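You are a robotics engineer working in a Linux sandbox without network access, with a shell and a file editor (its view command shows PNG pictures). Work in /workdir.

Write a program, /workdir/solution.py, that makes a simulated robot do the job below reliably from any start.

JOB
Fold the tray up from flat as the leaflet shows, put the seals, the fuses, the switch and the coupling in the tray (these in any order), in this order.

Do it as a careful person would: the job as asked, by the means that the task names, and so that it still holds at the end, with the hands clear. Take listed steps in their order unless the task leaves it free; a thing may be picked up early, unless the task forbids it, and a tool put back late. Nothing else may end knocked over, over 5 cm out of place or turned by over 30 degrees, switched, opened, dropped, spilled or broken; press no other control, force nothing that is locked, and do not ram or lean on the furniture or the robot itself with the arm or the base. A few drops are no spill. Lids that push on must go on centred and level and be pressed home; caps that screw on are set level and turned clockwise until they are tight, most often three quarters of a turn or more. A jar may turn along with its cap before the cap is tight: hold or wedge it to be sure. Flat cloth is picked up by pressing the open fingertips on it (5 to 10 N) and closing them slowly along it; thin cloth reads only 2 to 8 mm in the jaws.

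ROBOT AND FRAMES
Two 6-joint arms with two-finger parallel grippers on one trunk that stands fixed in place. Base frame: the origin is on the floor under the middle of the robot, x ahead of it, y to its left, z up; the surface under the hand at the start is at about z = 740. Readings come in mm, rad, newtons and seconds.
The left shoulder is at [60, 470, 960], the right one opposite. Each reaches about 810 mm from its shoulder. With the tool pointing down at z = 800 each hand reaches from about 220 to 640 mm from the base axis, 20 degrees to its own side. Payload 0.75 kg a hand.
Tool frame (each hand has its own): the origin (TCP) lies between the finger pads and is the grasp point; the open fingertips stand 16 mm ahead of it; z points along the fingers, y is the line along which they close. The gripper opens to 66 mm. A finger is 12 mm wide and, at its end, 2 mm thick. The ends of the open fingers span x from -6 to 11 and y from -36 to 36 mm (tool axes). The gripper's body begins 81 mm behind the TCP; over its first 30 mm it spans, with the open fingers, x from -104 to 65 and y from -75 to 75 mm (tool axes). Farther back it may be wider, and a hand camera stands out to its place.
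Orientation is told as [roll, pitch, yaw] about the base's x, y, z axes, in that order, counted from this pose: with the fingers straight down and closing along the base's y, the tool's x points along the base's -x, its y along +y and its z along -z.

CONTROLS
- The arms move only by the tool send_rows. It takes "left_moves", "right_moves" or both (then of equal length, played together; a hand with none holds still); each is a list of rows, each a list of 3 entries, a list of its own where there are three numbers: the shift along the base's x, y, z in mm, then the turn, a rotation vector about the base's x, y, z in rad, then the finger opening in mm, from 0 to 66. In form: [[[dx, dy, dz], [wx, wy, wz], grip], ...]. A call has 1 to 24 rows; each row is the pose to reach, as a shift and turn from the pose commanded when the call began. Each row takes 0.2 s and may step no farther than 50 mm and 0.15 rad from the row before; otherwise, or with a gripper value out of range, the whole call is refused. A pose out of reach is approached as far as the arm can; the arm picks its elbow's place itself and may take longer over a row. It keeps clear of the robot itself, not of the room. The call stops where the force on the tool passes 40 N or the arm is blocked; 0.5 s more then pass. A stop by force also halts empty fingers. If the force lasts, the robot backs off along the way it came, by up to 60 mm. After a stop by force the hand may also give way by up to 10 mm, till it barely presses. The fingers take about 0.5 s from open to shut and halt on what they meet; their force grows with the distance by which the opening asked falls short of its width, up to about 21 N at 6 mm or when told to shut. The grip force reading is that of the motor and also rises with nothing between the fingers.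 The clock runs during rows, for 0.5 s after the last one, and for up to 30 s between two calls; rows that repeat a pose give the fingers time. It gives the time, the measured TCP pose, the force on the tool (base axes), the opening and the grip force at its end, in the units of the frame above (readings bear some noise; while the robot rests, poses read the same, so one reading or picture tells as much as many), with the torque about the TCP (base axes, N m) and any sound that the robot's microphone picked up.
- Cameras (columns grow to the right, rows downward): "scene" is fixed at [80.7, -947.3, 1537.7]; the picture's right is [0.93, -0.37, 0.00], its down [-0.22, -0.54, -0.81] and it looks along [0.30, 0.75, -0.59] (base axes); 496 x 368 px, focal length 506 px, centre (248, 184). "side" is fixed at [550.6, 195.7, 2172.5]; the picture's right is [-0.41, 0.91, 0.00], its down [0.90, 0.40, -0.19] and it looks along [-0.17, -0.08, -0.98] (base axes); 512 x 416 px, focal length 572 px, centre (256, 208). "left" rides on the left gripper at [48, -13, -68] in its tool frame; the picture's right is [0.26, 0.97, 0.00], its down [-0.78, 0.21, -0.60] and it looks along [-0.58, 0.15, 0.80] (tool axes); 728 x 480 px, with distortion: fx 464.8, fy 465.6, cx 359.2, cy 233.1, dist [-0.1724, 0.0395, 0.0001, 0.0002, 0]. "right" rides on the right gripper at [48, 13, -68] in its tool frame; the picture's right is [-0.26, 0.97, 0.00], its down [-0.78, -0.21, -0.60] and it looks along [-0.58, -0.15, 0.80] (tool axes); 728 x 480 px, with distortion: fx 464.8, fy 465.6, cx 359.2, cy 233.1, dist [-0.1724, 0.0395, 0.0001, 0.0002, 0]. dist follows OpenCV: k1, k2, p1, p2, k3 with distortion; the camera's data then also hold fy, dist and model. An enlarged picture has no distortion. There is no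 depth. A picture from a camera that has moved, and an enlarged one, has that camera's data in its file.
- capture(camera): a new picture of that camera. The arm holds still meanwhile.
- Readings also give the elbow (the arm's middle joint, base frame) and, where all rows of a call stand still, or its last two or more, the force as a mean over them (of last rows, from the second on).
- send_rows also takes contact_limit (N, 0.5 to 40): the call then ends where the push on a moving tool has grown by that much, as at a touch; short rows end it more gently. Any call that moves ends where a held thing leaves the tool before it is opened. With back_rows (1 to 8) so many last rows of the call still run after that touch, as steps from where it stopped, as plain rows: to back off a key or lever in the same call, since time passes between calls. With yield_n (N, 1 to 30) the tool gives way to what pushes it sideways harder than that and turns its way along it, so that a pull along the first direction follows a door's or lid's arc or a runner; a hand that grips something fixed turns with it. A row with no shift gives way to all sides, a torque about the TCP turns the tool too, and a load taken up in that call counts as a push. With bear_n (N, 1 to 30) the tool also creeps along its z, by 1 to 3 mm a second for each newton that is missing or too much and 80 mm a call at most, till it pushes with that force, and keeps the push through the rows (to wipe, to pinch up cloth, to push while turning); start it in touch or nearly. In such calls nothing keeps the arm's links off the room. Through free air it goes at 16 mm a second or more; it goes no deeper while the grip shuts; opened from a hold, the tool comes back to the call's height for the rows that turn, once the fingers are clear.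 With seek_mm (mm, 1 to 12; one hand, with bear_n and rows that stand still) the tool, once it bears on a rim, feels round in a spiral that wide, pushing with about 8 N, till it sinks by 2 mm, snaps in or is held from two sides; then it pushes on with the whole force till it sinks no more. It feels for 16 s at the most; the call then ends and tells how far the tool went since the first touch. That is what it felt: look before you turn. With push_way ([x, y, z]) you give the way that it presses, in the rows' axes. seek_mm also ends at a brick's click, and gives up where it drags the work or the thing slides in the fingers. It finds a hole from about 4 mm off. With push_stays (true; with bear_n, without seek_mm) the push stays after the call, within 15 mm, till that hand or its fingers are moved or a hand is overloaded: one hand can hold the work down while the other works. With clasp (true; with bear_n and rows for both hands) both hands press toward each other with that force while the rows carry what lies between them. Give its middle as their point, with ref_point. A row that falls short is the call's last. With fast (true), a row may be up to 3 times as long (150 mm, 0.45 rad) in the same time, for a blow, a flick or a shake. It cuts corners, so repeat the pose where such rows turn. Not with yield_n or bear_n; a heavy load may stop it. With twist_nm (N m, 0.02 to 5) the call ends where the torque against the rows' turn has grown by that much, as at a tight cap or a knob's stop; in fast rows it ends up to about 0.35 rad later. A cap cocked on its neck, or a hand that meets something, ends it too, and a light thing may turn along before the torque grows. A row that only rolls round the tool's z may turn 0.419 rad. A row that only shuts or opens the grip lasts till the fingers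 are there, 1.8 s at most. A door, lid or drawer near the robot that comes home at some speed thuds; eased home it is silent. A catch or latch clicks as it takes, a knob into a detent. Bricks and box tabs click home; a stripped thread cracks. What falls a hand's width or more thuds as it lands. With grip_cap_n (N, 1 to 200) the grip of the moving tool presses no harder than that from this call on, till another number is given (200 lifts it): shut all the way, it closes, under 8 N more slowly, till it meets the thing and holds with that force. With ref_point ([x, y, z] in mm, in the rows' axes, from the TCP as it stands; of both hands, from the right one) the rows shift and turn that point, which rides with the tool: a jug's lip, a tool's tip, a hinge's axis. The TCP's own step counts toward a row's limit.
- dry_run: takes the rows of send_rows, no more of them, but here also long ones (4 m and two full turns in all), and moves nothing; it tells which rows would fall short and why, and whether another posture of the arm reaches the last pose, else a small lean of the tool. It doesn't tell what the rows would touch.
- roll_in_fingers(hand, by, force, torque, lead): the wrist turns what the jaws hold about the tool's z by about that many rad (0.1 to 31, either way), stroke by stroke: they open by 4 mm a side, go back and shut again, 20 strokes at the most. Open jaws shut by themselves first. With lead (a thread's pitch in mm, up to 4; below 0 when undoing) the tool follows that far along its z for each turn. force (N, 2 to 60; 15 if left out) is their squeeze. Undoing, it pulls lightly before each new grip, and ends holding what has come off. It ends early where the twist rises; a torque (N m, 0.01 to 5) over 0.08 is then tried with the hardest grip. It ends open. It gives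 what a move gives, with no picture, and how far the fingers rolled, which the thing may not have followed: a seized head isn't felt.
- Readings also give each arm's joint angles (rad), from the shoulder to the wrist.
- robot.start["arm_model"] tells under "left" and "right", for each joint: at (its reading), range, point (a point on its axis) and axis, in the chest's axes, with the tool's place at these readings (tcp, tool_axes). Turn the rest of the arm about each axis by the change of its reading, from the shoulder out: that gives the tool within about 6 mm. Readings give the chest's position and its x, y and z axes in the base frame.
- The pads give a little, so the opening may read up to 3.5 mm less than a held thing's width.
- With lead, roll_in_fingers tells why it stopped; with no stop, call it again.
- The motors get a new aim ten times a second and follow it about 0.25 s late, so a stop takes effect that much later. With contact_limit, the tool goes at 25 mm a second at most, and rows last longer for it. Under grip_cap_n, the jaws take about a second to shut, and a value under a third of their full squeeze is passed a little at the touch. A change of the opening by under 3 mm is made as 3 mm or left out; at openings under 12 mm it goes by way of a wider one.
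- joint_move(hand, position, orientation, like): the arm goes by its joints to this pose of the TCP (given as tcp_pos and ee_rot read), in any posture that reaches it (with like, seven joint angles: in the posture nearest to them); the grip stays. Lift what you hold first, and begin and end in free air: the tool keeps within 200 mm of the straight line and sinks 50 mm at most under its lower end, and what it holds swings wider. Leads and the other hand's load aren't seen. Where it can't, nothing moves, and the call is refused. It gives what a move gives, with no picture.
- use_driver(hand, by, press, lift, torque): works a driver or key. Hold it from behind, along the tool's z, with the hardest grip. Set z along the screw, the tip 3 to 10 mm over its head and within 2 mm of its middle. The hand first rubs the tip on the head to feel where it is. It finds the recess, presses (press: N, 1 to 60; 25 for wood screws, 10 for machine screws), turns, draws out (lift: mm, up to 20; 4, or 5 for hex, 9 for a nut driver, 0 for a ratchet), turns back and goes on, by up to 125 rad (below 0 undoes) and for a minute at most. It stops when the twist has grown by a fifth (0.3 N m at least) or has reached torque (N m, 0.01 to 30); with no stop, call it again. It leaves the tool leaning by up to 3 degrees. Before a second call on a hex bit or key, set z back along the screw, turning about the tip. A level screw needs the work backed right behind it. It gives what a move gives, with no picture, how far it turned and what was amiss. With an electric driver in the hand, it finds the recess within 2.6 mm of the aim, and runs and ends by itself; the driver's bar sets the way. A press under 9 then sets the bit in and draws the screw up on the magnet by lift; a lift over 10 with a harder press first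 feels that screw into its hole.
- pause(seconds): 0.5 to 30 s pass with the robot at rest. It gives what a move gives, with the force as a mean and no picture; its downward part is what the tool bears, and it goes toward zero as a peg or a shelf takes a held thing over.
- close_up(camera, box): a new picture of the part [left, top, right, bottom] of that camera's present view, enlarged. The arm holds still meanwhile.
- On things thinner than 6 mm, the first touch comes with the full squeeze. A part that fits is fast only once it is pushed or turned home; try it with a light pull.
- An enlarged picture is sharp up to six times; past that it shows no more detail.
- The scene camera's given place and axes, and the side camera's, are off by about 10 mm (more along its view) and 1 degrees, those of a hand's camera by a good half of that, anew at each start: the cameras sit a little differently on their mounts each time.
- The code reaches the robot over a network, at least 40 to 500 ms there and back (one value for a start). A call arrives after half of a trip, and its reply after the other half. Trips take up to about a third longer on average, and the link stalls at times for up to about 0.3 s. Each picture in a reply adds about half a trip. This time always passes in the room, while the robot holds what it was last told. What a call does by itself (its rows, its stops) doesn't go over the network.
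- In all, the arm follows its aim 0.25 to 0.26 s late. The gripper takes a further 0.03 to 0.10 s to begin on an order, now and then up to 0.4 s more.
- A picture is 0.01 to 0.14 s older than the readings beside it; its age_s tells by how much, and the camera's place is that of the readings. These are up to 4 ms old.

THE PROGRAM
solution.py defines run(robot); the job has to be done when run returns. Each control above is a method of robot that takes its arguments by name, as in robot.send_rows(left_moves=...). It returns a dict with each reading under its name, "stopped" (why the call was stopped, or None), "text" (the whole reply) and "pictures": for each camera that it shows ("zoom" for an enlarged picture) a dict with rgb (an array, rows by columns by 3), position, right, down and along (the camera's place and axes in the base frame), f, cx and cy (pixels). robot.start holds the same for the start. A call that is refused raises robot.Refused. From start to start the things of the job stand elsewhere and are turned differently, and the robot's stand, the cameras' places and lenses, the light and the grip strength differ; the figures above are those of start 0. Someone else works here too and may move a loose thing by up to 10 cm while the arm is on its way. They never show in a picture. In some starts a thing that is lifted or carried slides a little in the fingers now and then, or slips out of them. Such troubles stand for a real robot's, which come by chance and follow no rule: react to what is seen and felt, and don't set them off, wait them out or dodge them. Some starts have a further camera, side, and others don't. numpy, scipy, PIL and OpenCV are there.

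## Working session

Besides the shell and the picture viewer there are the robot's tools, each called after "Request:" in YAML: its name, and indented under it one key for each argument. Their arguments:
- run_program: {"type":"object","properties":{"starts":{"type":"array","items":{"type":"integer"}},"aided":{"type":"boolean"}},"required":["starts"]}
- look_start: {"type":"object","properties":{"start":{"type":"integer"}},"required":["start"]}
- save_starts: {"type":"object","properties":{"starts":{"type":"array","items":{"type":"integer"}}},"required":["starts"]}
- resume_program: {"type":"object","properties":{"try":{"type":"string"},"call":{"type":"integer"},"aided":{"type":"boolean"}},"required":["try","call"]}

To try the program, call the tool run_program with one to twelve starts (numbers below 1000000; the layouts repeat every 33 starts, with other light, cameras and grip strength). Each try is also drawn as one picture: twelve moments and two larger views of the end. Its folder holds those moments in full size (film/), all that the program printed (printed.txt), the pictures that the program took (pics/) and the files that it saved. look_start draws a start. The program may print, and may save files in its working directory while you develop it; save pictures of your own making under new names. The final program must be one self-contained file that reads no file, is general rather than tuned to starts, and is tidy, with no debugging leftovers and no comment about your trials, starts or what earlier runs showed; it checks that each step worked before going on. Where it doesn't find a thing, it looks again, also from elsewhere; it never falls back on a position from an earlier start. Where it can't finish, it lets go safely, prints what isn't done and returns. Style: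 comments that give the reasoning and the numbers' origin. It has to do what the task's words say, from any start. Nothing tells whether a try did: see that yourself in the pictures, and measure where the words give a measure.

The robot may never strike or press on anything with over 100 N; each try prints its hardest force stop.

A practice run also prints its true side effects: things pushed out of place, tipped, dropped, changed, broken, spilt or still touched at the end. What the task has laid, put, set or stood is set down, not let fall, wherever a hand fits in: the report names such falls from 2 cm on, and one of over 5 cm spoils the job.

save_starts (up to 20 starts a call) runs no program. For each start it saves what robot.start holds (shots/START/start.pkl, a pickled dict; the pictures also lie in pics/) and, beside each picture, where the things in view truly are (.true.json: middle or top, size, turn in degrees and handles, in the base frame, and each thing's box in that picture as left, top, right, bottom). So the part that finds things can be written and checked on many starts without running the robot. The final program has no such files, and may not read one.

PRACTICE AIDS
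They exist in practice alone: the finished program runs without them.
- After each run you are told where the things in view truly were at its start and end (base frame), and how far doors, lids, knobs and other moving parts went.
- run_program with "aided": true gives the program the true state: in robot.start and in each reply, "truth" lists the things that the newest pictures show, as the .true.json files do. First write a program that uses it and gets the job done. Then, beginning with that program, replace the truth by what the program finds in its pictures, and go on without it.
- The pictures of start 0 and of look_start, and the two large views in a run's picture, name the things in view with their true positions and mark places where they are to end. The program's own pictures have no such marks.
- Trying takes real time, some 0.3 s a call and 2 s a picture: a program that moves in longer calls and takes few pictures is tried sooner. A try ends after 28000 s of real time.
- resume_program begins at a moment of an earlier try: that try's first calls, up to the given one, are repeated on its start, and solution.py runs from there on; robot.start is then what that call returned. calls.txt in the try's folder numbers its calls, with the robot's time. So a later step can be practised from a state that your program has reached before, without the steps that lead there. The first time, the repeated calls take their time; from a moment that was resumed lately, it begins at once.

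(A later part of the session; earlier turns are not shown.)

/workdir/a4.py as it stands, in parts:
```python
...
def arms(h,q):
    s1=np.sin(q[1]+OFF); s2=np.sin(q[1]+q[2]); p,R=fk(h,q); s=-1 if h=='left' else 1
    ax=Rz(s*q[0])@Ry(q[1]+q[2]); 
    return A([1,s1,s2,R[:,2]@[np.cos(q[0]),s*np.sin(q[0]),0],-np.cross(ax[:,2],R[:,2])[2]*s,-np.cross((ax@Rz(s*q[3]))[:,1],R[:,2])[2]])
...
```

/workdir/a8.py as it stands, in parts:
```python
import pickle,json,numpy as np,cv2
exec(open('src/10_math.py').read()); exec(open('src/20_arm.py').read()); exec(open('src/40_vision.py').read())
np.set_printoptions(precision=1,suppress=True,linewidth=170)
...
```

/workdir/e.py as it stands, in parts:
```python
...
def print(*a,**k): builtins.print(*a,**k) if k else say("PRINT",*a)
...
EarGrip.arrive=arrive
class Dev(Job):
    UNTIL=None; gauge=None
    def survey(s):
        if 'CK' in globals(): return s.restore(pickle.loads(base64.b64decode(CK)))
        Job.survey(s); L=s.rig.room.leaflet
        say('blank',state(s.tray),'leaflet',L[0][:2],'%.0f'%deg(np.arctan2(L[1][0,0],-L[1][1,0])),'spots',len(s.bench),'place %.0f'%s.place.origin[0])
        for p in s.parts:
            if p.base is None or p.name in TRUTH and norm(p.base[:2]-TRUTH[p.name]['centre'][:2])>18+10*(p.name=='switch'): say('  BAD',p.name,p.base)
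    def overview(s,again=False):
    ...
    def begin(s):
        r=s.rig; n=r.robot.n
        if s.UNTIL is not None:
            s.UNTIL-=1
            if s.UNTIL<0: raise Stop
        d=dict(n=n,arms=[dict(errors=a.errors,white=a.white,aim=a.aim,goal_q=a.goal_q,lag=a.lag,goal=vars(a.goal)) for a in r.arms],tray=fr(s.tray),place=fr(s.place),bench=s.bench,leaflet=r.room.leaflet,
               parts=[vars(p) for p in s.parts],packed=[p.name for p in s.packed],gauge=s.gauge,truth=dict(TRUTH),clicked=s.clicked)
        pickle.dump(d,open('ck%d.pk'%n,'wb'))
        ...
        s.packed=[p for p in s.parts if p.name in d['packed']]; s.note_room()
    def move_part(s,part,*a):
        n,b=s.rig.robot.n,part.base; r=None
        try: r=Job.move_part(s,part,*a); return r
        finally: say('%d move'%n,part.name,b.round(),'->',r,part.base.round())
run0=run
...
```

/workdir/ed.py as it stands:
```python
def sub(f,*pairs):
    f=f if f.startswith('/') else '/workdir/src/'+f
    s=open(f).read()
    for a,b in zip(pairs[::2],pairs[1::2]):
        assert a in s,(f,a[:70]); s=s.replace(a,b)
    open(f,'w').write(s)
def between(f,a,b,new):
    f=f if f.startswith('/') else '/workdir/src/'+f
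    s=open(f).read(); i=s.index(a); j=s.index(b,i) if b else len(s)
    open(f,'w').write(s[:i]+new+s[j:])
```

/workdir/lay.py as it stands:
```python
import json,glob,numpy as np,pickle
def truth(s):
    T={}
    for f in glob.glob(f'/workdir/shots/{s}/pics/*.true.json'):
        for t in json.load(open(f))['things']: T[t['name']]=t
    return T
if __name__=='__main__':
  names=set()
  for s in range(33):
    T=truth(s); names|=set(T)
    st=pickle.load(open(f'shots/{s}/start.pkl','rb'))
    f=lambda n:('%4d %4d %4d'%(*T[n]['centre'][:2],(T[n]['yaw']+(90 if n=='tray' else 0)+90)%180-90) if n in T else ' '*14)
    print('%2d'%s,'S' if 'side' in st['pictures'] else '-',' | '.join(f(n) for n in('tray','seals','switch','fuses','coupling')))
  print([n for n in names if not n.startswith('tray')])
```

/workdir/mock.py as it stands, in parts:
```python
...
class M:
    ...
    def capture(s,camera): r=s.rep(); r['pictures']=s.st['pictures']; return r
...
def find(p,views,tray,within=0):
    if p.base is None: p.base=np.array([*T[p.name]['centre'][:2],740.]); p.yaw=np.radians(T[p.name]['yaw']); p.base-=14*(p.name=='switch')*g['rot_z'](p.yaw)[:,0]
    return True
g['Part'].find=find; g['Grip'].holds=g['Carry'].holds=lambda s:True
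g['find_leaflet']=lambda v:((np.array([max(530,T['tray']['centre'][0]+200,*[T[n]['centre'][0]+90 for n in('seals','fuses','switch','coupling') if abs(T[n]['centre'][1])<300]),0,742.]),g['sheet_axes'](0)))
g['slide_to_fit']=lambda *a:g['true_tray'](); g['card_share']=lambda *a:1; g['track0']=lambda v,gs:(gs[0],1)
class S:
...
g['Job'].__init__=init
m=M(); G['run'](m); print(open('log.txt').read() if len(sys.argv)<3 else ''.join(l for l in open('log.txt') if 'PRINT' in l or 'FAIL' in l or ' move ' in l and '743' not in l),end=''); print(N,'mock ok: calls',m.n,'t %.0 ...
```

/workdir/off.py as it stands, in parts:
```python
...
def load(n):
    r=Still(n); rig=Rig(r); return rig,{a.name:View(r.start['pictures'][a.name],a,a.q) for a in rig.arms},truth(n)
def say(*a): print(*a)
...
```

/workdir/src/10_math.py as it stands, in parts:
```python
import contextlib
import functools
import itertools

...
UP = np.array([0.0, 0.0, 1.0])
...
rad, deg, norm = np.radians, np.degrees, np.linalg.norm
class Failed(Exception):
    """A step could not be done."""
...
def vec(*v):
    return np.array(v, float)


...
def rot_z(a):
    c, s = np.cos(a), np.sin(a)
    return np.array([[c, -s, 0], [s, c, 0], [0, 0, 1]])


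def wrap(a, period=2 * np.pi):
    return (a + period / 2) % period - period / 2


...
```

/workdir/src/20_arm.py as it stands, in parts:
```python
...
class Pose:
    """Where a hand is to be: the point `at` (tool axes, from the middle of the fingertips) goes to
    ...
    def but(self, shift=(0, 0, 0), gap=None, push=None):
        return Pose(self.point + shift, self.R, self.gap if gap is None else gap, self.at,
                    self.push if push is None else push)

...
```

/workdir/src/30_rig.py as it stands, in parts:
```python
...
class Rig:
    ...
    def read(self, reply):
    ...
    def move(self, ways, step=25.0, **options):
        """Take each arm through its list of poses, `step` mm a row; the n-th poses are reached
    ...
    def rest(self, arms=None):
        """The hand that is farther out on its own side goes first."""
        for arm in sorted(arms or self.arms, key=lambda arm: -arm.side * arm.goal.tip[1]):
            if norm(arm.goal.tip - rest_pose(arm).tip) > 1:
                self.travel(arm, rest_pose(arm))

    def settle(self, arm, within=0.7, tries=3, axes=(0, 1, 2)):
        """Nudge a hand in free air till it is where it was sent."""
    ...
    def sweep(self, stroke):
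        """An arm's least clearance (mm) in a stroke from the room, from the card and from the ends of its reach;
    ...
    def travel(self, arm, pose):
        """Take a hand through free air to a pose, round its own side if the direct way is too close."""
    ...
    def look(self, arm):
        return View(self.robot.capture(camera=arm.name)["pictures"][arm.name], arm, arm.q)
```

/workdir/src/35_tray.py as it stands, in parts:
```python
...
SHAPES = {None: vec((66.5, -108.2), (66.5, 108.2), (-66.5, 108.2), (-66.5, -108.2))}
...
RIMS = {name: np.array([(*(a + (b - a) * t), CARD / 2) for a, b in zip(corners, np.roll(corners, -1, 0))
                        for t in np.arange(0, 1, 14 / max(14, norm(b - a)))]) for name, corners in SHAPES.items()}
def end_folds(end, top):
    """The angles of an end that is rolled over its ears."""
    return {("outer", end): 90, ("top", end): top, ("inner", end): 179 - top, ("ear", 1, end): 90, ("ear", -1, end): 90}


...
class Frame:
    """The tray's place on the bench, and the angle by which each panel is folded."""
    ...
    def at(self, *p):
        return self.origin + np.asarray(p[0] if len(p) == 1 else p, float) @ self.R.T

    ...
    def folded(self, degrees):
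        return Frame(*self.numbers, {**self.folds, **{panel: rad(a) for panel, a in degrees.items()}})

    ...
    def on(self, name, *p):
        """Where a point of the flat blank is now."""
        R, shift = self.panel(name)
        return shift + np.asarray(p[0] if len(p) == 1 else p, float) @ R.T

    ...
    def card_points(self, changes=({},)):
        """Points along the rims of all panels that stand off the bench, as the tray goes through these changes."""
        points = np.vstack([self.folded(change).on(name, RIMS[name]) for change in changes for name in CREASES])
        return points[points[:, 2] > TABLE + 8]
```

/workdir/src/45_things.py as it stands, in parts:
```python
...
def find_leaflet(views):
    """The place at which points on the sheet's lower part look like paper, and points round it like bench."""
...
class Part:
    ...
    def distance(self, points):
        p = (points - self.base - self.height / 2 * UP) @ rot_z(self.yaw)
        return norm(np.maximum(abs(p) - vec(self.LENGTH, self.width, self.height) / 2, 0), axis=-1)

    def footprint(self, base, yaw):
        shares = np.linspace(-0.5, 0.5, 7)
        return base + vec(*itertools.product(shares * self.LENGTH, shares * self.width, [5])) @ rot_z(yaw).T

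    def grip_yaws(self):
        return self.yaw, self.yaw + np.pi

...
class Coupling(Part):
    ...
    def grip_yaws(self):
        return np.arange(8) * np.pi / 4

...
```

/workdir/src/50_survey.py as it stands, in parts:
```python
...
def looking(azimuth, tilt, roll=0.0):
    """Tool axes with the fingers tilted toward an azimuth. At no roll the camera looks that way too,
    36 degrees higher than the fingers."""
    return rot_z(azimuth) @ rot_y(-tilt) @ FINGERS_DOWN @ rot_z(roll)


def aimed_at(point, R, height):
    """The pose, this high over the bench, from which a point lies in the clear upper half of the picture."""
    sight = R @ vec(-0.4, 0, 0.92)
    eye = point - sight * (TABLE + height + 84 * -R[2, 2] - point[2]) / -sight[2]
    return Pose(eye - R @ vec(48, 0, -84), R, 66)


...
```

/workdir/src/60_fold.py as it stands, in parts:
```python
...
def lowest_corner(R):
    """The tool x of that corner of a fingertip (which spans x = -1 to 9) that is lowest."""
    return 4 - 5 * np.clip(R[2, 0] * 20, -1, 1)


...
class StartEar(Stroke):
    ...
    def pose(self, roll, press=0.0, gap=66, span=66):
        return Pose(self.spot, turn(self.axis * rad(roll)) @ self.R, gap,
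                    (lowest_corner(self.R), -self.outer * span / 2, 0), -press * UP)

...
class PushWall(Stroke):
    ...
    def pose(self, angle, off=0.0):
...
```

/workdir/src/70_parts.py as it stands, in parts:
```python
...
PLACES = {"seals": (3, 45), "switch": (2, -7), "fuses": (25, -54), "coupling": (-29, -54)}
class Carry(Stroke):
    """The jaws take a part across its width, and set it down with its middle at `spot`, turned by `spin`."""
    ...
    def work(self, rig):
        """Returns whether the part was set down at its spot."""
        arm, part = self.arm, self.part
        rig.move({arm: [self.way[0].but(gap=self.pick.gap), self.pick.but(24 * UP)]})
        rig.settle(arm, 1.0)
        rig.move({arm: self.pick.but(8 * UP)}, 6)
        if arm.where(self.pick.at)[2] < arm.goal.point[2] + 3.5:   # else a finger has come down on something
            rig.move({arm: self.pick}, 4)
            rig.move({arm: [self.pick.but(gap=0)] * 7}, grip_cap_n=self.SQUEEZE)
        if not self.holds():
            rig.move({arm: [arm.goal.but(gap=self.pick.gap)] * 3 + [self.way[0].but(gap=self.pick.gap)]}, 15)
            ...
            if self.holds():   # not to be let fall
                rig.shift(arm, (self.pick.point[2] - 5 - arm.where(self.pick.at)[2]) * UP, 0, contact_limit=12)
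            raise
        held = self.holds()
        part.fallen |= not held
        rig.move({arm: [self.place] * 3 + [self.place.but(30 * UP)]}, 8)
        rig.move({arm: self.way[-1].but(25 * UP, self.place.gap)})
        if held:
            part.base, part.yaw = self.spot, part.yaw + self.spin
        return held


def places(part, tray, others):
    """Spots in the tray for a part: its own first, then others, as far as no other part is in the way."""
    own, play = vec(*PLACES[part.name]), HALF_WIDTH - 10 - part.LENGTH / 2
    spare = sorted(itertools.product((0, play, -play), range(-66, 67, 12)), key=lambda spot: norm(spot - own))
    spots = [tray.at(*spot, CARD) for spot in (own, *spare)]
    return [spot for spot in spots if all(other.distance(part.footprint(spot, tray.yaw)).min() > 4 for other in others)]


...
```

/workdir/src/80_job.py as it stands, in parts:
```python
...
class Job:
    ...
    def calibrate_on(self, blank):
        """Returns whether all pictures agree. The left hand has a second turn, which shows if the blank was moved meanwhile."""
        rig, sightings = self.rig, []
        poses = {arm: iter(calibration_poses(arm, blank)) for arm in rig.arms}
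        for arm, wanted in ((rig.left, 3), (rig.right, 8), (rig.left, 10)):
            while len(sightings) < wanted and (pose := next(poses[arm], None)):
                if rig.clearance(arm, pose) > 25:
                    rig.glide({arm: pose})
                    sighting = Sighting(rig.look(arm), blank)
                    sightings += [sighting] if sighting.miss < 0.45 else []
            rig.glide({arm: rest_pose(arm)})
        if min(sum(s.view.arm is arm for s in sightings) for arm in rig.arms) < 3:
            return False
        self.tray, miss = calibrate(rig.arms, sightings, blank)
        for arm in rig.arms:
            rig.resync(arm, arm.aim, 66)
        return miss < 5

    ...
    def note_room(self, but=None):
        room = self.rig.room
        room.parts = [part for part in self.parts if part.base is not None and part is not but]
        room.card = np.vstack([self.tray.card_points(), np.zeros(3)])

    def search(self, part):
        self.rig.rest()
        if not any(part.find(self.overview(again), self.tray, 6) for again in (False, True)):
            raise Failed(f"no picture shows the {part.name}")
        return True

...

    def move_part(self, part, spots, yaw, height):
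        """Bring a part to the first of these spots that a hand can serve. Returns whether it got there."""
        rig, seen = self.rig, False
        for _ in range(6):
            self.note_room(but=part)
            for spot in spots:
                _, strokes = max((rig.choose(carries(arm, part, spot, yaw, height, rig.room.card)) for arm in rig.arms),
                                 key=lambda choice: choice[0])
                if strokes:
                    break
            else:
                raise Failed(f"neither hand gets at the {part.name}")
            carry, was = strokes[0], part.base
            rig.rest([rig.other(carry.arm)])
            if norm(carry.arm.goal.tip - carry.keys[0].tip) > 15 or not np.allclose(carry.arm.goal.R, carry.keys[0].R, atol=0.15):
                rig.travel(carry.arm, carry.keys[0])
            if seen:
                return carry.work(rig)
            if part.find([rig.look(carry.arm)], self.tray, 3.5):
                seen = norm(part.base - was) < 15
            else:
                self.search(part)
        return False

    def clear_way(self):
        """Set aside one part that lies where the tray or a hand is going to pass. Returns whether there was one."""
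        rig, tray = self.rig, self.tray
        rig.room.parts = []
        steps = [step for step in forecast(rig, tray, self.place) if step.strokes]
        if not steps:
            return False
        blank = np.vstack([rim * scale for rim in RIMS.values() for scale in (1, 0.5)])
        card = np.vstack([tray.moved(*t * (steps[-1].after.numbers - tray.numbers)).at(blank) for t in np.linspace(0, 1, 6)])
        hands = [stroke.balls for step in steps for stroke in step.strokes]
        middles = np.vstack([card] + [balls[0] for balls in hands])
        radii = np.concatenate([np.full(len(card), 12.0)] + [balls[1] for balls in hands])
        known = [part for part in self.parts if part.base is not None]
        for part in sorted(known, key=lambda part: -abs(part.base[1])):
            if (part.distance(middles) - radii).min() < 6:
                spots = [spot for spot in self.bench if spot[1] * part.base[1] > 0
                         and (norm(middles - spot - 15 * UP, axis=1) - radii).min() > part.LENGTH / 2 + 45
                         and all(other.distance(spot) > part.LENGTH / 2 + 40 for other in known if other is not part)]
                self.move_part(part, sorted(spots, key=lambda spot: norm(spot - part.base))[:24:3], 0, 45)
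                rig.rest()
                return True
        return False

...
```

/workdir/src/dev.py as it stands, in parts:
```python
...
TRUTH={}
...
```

View /workdir/my/a.png

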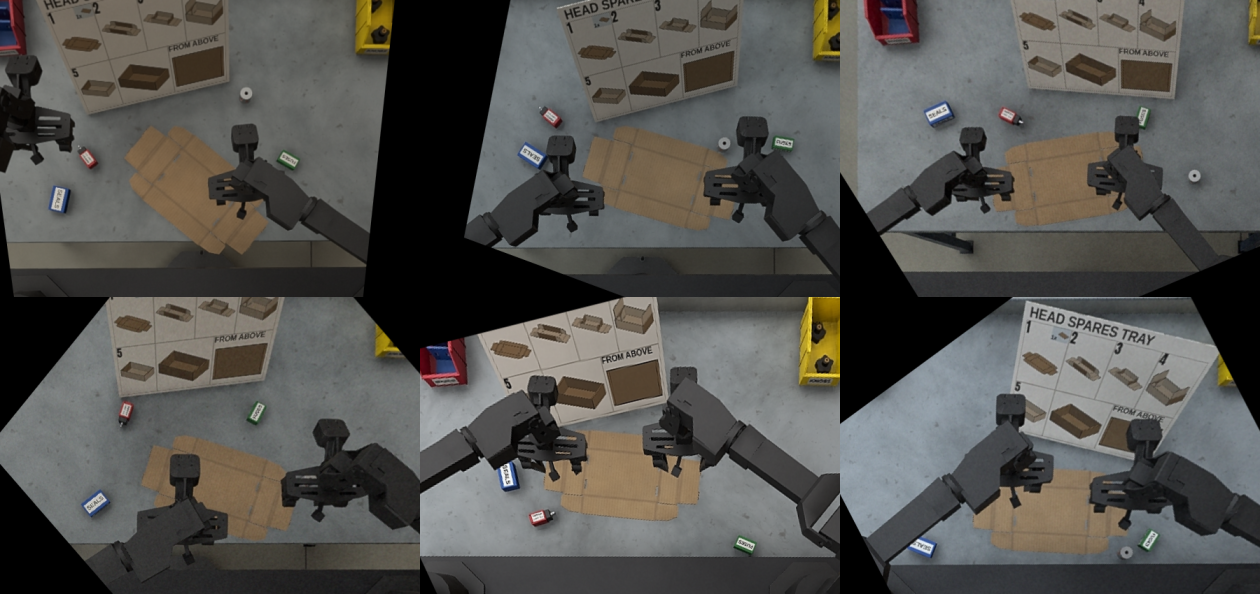

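```bash
cd /workdir; cat > d10.py <<'E'
from off import *
import collections
T33=pickle.load(open('truth33.pkl','rb'))
K=dict(seals=Seals,fuses=Fuses,switch=Switch,coupling=Coupling)
def part_of(n,name):
    t=T33[n][name]; p=K[name](name); p.yaw=rad(t['yaw']); p.base=vec(*t['centre'][:2],740)-14*(name=='switch')*rot_z(p.yaw)[:,0]; return p
if __name__=='__main__':
  for n,name in((2,'coupling'),(3,'switch'),(14,'switch'),(24,'fuses'),(26,'fuses'),(28,'seals')):
    rig,vs,_=load(n); rig.room.leaflet=find_leaflet(list(vs.values())); p=part_of(n,name)
    tray=Frame(385,0,0).folded({**end_folds(1,85),**end_folds(-1,85),('wall',1):88,('wall',-1):88}); card=tray.card_points()
    arm=rig.left if p.base[1]>0 else rig.right; spot=tray.at(*PLACES[name],3)
    print(n,name,'dist %.0f'%norm((p.base-arm.shoulder)[:2]),'angle to reach %.0f'%deg(wrap(p.yaw-np.arctan2(*(p.base-arm.shoulder)[1::-1]),np.pi)))
    rows=[]
    for yaw in p.grip_yaws():
        least=wrap(-yaw,np.pi)
        for spin in(least,least-np.sign(least)*np.pi):
            for lean in(0,.25,-.25,.5,-.5,.75,-.75):
                c=Carry(arm,p,yaw,lean,8,spot,spin,72,card); keys=c.keys; s=[]
                for k in keys: c.keys=[k,k]; s.append(rig.sweep(c))
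                rows.append((sorted(s)[0] if min(s)>-99 else -100-sum(x<0 for x in s),'%.0f %.0f %.2f'%(deg(yaw),deg(spin),lean),np.round(s)))
    for r in sorted(rows,key=lambda r:-r[0])[:3]: print('   ',*r[1:])
E
python3 d10.py
```

```text
2 coupling dist 705 angle to reach -48
    45 -45 -0.75 [30.  9. 22. 18. 14. 29. 47. 52. -2.]
    0 0 -0.50 [ 60. -inf -inf  16.  38.  50.  51.  54.   8.]
    0 0 -0.75 [ 73. -inf  11.  31.  43.  48.  48.  52.  -2.]
3 switch dist 612 angle to reach 74
    230 -50 0.50 [  6. -inf   7.  27.  36.  41.  43.  42.  26.]
    230 -50 0.75 [ 11. -inf   9.  25.  34.  37.  37.  29.   8.]
    50 -50 -0.50 [-inf -inf   5.  27.  36.  41.  42.  42.   7.]
14 switch dist 671 angle to reach -85
    -117 117 -0.50 [-inf -inf -inf   1.  38.  43.  46.  42.   7.]
    -117 117 -0.25 [-inf -inf -inf -inf  16.  34.  38.  35.  23.]
    -117 117 -0.75 [-inf -inf -inf  15.  41. -inf  33.  42.   7.]
24 fuses dist 659 angle to reach -59
    -28 28 -0.50 [ 17. -inf -inf  15.  32.  42.  42.  47.   5.]
    152 28 0.75 [ 13. -inf -inf  22.  34.  41.  31.  43.   0.]
    -28 28 -0.75 [ 13. -inf -inf  22.  34.  43.  39.  45. -14.]
26 fuses dist 227 angle to reach 26
    67 113 0.75 [26.  3. 21. 42. 35. 24. 27. 43.  0.]
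    247 113 -0.25 [16. -2. 18. 47. 78. 54. 45. 49.  8.]
    67 -67 0.25 [31. -2. 18. 57. 80. 51. 45. 15.  7.]
28 seals dist 203 angle to reach -82
    68 -68 0.25 [32. -3. 17. 51. 73. 60. 45. 23. 11.]
    248 -68 -0.25 [65. -3. 16. 50. 73. 59. 45. 28. 11.]
    248 112 -0.25 [65. -3. 16. 42. 36. 41. 45. 51. 10.]
```

```bash
cd /workdir; python3 - <<'E'
from ed import *
sub('10_math.py','import contextlib\n','import contextlib\nimport copy\n')
sub('45_things.py','''    def footprint(self, base, yaw):
        shares = np.linspace(-0.5, 0.5, 7)
        return base + vec(*itertools.product(shares * self.LENGTH, shares * self.width, [5])) @ rot_z(yaw).T
''','''    def footprint(self):
        shares = np.linspace(-0.5, 0.5, 7)
        return self.base + vec(*itertools.product(shares * self.LENGTH, shares * self.width, [5])) @ rot_z(self.yaw).T

    def put(self, base, yaw):
        """The part as it would lie there."""
        other = copy.copy(self)
        other.base, other.yaw = base, yaw
        return other
''')
sub('70_parts.py','other.distance(part.footprint(spot, tray.yaw))','other.distance(part.put(spot, tray.yaw).footprint())')
open('src/70_parts.py','a').write('''

class Pull(Stroke):
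    """Where no grip reaches a part, the shut fingertips, which can lean any way, press on its top and draw it along the bench."""

    PRESS = 7.0  # N: twice what the joints' friction leaves uncertain
    touches = False

    def __init__(self, arm, part, spot, lean, roll, card):
        self.arm, self.part, self.spot = arm, part, spot
        out = part.base - arm.shoulder
        R = looking(np.arctan2(out[1], out[0]), lean, roll)
        self.start, self.end = (Pose(base + part.height * UP, R, 0, (lowest_corner(R), 0, 0)) for base in (part.base, spot))
        self.keys = [aimed_at(self.start.point, R, 125), self.start.but(50 * UP),
                     *(pose.but(push=-self.PRESS * UP) for pose in (self.start, self.end)), self.end.but(80 * UP)]
        self.card, self.cost = [card] * len(self.keys), 15 * abs(lean) + abs(roll)

    def work(self, rig):
        arm = self.arm
        rig.move({arm: [self.keys[1], self.start.but(10 * UP)]})
        rig.settle(arm, 1.5)
        rig.move({arm: [self.start, self.keys[2]]}, 3)
        rig.move({arm: self.keys[3]}, 6)
        rig.move({arm: [self.end, self.end.but(8 * UP)]}, 3)
        rig.move({arm: self.keys[4]})
        self.part.base = self.spot


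def pulls(arm, part, spot, card):
    return [Pull(arm, part, spot, lean, roll, card) for lean in (-0.4, -0.2, 0, 0.25, 0.5, 0.7, 0.9) for roll in (0, np.pi / 2, -np.pi / 2, np.pi)]


def plan_move(rig, tray, part, spots, yaw, height):
    """A stroke that carries a part to the first of these spots that a hand can serve, or else pulls it to where one can."""
    def choose(options, *arguments):
        _, strokes = max((rig.choose(options(arm, *arguments, rig.room.card)) for arm in rig.arms), key=lambda choice: choice[0])
        return strokes and strokes[0]
    for spot in spots[:12]:
        if carry := choose(carries, part, spot, yaw, height):
            return carry
    things = np.vstack([tray.on(name, RIMS[name]) for name in SHAPES] + [other.footprint() for other in rig.room.parts])
    for length, angle in itertools.product((45, 80, 120, 160) if spots else (), np.arange(12) * np.pi / 6):
        way = [part.put(part.base + t * length * rot_z(angle)[:, 0], part.yaw) for t in (0.25, 0.5, 0.75, 1)]
        spot = way[-1].base
        # Not toward the bench's edges, and a quarter farther than it has to go.
        if (spot[0] >= min(part.base[0], 400) and abs(spot[1]) <= max(abs(part.base[1]), 420)
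                and min(step.distance(things).min() for step in way) > 8
                and all(choose(carries, step, spots[0], yaw, height) for step in way[2:]) and (pull := choose(pulls, part, spot))):
            return pull
    raise Failed(f"neither hand gets at the {part.name}")
''')
between('80_job.py','    def move_part','    def clear_way','''    def move_part(self, part, spots, yaw, height):
        """Bring a part to one of these spots, after a look at it from just above."""
        rig, seen = self.rig, False
        for _ in range(10):
            self.note_room(but=part)
            stroke, was = plan_move(rig, self.tray, part, spots, yaw, height), part.base
            arm = stroke.arm
            rig.rest([rig.other(arm)])
            if norm(arm.goal.tip - stroke.keys[0].tip) > 15 or not np.allclose(arm.goal.R, stroke.keys[0].R, atol=0.15):
                rig.travel(arm, stroke.keys[0])
            if seen:
                stroke.work(rig)
                if isinstance(stroke, Carry):
                    return
                seen = False
            elif part.find([rig.look(arm)], self.tray, 3.5):
                seen = norm(part.base - was) < 15
            else:
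                self.search(part)

''')
sub('70_parts.py','''        """Returns whether the part was set down at its spot."""
''','','''15)
            return False''','''15)
            return''','''part.yaw + self.spin
        return held''','''part.yaw + self.spin''')
s=open('e.py').read()
s=s.replace("n,b=s.rig.robot.n,part.base; r=None\n        try: r=Job.move_part(s,part,*a); return r\n        finally: say('%d move'%n,part.name,b.round(),'->',r,part.base.round())","n,b=s.rig.robot.n,part.base\n        try: Job.move_part(s,part,*a)\n        finally: say('%d move'%n,part.name,b.round(),'->',part.base.round())")
s=s.replace("class Dev(Job):","""pw0=Pull.work
def pull(s,rig): say('   pull',s.arm.name[0],s.part.base.round(),'to',s.spot.round(),'z',s.start.R[:,2]); pw0(s,rig)
Pull.work=pull
class Dev(Job):""")
open('e.py','w').write(s)
s=open('mock.py').read()
a=s.index("g['find_leaflet']="); b=s.index("g['slide_to_fit']")
s=s[:a]+"g['find_leaflet']=lambda v:pickle.load(open('/workdir/leaf33.pkl','rb'))[N]\n"+s[b:]
s=s.replace("if 'PRINT' in l or","if 'PRINT' in l or 'pull' in l or")
open('mock.py','w').write(s)
E
python3 - <<'E'
from off import *
L=[find_leaflet(list(load(n)[1].values())) for n in range(33)]; pickle.dump(L,open('leaf33.pkl','wb')); print([(n,*l[0][:2].round().astype(int).tolist()) for n,l in enumerate(L)])
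E
cat > sk.py <<'E'
def setup(job):
    def do():
        job.survey(); job.begin(); part=max(job.parts,key=lambda p:max(norm((p.base-job.rig.arms[int(p.base[1]<0)].shoulder)[:2])-600,245-p.base[0] if p.name!='coupling' else -99))
        spots=sorted([s for s in job.bench if s[1]*part.base[1]>0],key=lambda s:norm(s-(400,380*np.sign(s[1]),740)))[:3]
        w0=Pull.work
        def work(s,rig):
            w0(s,rig); rig.move({s.arm:s.arm.goal.but(40*UP,66)}); job.rig.robot.capture(camera=s.arm.name); t=TRUTH[part.name]; say('   truly',t['centre'],t['yaw'])
        Pull.work=work; t=TRUTH[part.name]; say('   truly',t['centre'],t['yaw'])
        job.move_part(part,spots,0,72); job.rig.rest()
    job.do=do
E
sh b.sh; for n in 14 28; do python3 mock.py $n; done
```

```text
[(0, 590, 15), (1, 582, 15), (2, 671, 145), (3, 663, -95), (4, 615, 85), (5, 618, -245), (6, 700, -10), (7, 680, 70), (8, 663, -50), (9, 640, 120), (10, 702, 25), (11, 627, 180), (12, 604, -140), (13, 741, 195), (14, 679, -140), (15, 559, 5), (16, 719, 210), (17, 646, -50), (18, 632, -35), (19, 607, -5), (20, 599, -35), (21, 654, 55), (22, 657, 55), (23, 688, 5), (24, 702, 80), (25, 540, 120), (26, 576, 90), (27, 644, -60), (28, 509, -45), (29, 618, -40), (30, 607, -55), (31, 719, -230), (32, 609, 80)]
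   !! call 1 heard: click
   !! call 2 heard: click
   !! call 3 heard: click
   !! call 4 heard: click
   !! call 5 heard: click
   !! call 6 heard: click
   !! call 7 heard: click
   !! call 8 heard: click
   !! call 9 heard: click
   !! call 10 heard: click
   !! call 11 heard: click
   !! call 12 heard: click
   !! call 13 heard: click
   !! call 14 heard: click
   !! call 15 heard: click
   !! call 16 heard: click
   overview 0
   !! call 17 heard: click
   !! call 18 heard: click
   !! call 19 heard: click
   !! call 20 heard: click
   !! call 21 heard: click
   !! call 22 heard: click
   !! call 23 heard: click
   !! call 24 heard: click
   !! call 25 heard: click
   !! call 26 heard: click
   !! call 27 heard: click
   !! call 28 heard: click
   !! call 29 heard: click
   !! call 30 heard: click
   !! call 31 heard: click
   !! call 32 heard: click
   !! call 33 heard: click
   !! call 34 heard: click
   !! call 35 heard: click
   !! call 36 heard: click
   !! call 37 heard: click
   !! call 38 heard: click
   !! call 39 heard: click
blank 451.0 -55.0 9.0  leaflet [ 679. -140.] 2 spots 1104 place 400
   truly [621.0, 100.0, 752.0] -117.0
   !! call 40 heard: click
   !! call 41 heard: click
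   pull l [627. 112. 740.] to [547. 251. 740.] z [ 0.4 -0.3 -0.9]
   !! call 42 heard: click
   !! call 43 heard: click
   !! call 44 heard: click
   !! call 45 heard: click
   !! call 46 heard: click
   !! call 47 heard: click
   !! call 48 heard: click
   !! call 49 heard: click
   truly [621.0, 100.0, 752.0] -117.0
   !! call 50 heard: click
   !! call 51 heard: click
   !! call 52 heard: click
   !! call 53 heard: click
   !! call 54 heard: click
   !! call 55 heard: click
   !! call 56 heard: click
   !! call 57 heard: click
   !! call 58 heard: click
   !! call 59 heard: click
   !! call 60 heard: click
   !! call 61 heard: click
39 move switch [627. 112. 740.] -> [405. 375. 740.]
   !! call 62 heard: click
undone ['fold the tray', 'put the switch in the tray', 'put the seals in the tray', 'put the fuses in the tray', 'put the coupling in the tray'] calls 62 t 107 real 9
14 mock ok: calls 63 t 107
   !! call 1 heard: click
   !! call 2 heard: click
   !! call 3 heard: click
   !! call 4 heard: click
   !! call 5 heard: click
   !! call 6 heard: click
   !! call 7 heard: click
   !! call 8 heard: click
   !! call 9 heard: click
   !! call 10 heard: click
   !! call 11 heard: click
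   !! call 12 heard: click
   !! call 13 heard: click
   !! call 14 heard: click
   !! call 15 heard: click
   !! call 16 heard: click
   overview 0
   !! call 17 heard: click
   !! call 18 heard: click
   !! call 19 heard: click
   !! call 20 heard: click
   !! call 21 heard: click
   !! call 22 heard: click
   !! call 23 heard: click
   !! call 24 heard: click
   !! call 25 heard: click
   !! call 26 heard: click
   !! call 27 heard: click
   !! call 28 heard: click
   !! call 29 heard: click
   !! call 30 heard: click
   !! call 31 heard: click
   !! call 32 heard: click
   !! call 33 heard: click
   !! call 34 heard: click
   !! call 35 heard: click
   !! call 36 heard: click
   !! call 37 heard: click
   !! call 38 heard: click
   !! call 39 heard: click
   !! call 40 heard: click
   !! call 41 heard: click
blank 336.0 2.0 -3.0  leaflet [509. -45.] -17 spots 1104 place 394
   truly [235.0, 368.0, 751.0] 68.0
   !! call 42 heard: click
   !! call 43 heard: click
   pull l [235. 368. 740.] to [280. 368. 740.] z [-0.2  0.1 -1. ]
   !! call 44 heard: click
   !! call 45 heard: click
   !! call 46 heard: click
   !! call 47 heard: click
   !! call 48 heard: click
   !! call 49 heard: click
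   !! call 50 heard: click
   truly [235.0, 368.0, 751.0] 68.0
   !! call 51 heard: click
   !! call 52 heard: click
   !! call 53 heard: click
   !! call 54 heard: click
   !! call 55 heard: click
   !! call 56 heard: click
   !! call 57 heard: click
   !! call 58 heard: click
   !! call 59 heard: click
   !! call 60 heard: click
   !! call 61 heard: click
   !! call 62 heard: click
   !! call 63 heard: click
41 move seals [235. 368. 740.] -> [405. 375. 740.]
   !! call 64 heard: click
undone ['fold the tray', 'put the switch in the tray', 'put the seals in the tray', 'put the fuses in the tray', 'put the coupling in the tray'] calls 64 t 112 real 7
28 mock ok: calls 65 t 112
```

```bash
cd /workdir && ls && wc -l src/*.py && cat sk.py && cat b.sh
```

```text
__pycache__
a1.py
a2.py
a3.py
a4.py
a5.py
a6.py
a7.py
a8.py
b.sh
c1.py
c2.py
c3.py
c4.py
c5.py
c6.py
d1.py
d10.py
d2.py
d3.py
d4.py
d5.py
d6.py
d7.py
d8.py
d9.py
e.py
ed.py
f1.py
f2.py
kin.py
last.sh
lay.py
leaf33.pkl
lib0.py
mock.py
mont.py
my
off.py
p1.py
pics
runs
shots
sk.py
solution.py
src
src_ctx5
src_ctx6
start0
t.py
top.py
truth33.pkl
vis.py
    69 src/10_math.py
   119 src/20_arm.py
    46 src/25_room.py
   214 src/30_rig.py
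    99 src/35_tray.py
   257 src/40_vision.py
   145 src/45_things.py
    46 src/50_survey.py
   132 src/55_track.py
   426 src/60_fold.py
   132 src/65_plan.py
   125 src/70_parts.py
   218 src/80_job.py
    11 src/90_run.py
    49 src/dev.py
  2088 total
def setup(job):
    def do():
        job.survey(); job.begin(); part=max(job.parts,key=lambda p:max(norm((p.base-job.rig.arms[int(p.base[1]<0)].shoulder)[:2])-600,245-p.base[0] if p.name!='coupling' else -99))
        spots=sorted([s for s in job.bench if s[1]*part.base[1]>0],key=lambda s:norm(s-(400,380*np.sign(s[1]),740)))[:3]
        w0=Pull.work
        def work(s,rig):
            w0(s,rig); rig.move({s.arm:s.arm.goal.but(40*UP,66)}); job.rig.robot.capture(camera=s.arm.name); t=TRUTH[part.name]; say('   truly',t['centre'],t['yaw'])
        Pull.work=work; t=TRUTH[part.name]; say('   truly',t['centre'],t['yaw'])
        job.move_part(part,spots,0,72); job.rig.rest()
    job.do=do
# usage: sh b.sh [checkpoint file]  -> solution.py = src + dev + e.py + sk.py (one-off experiment)
cd /workdir; cat src/[0-9]*.py src/dev.py e.py sk.py > solution.py
if [ -n "$1" ]; then echo "CK='$(base64 -w0 $1)'" >> solution.py; fi
python3 -m py_compile solution.py
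```

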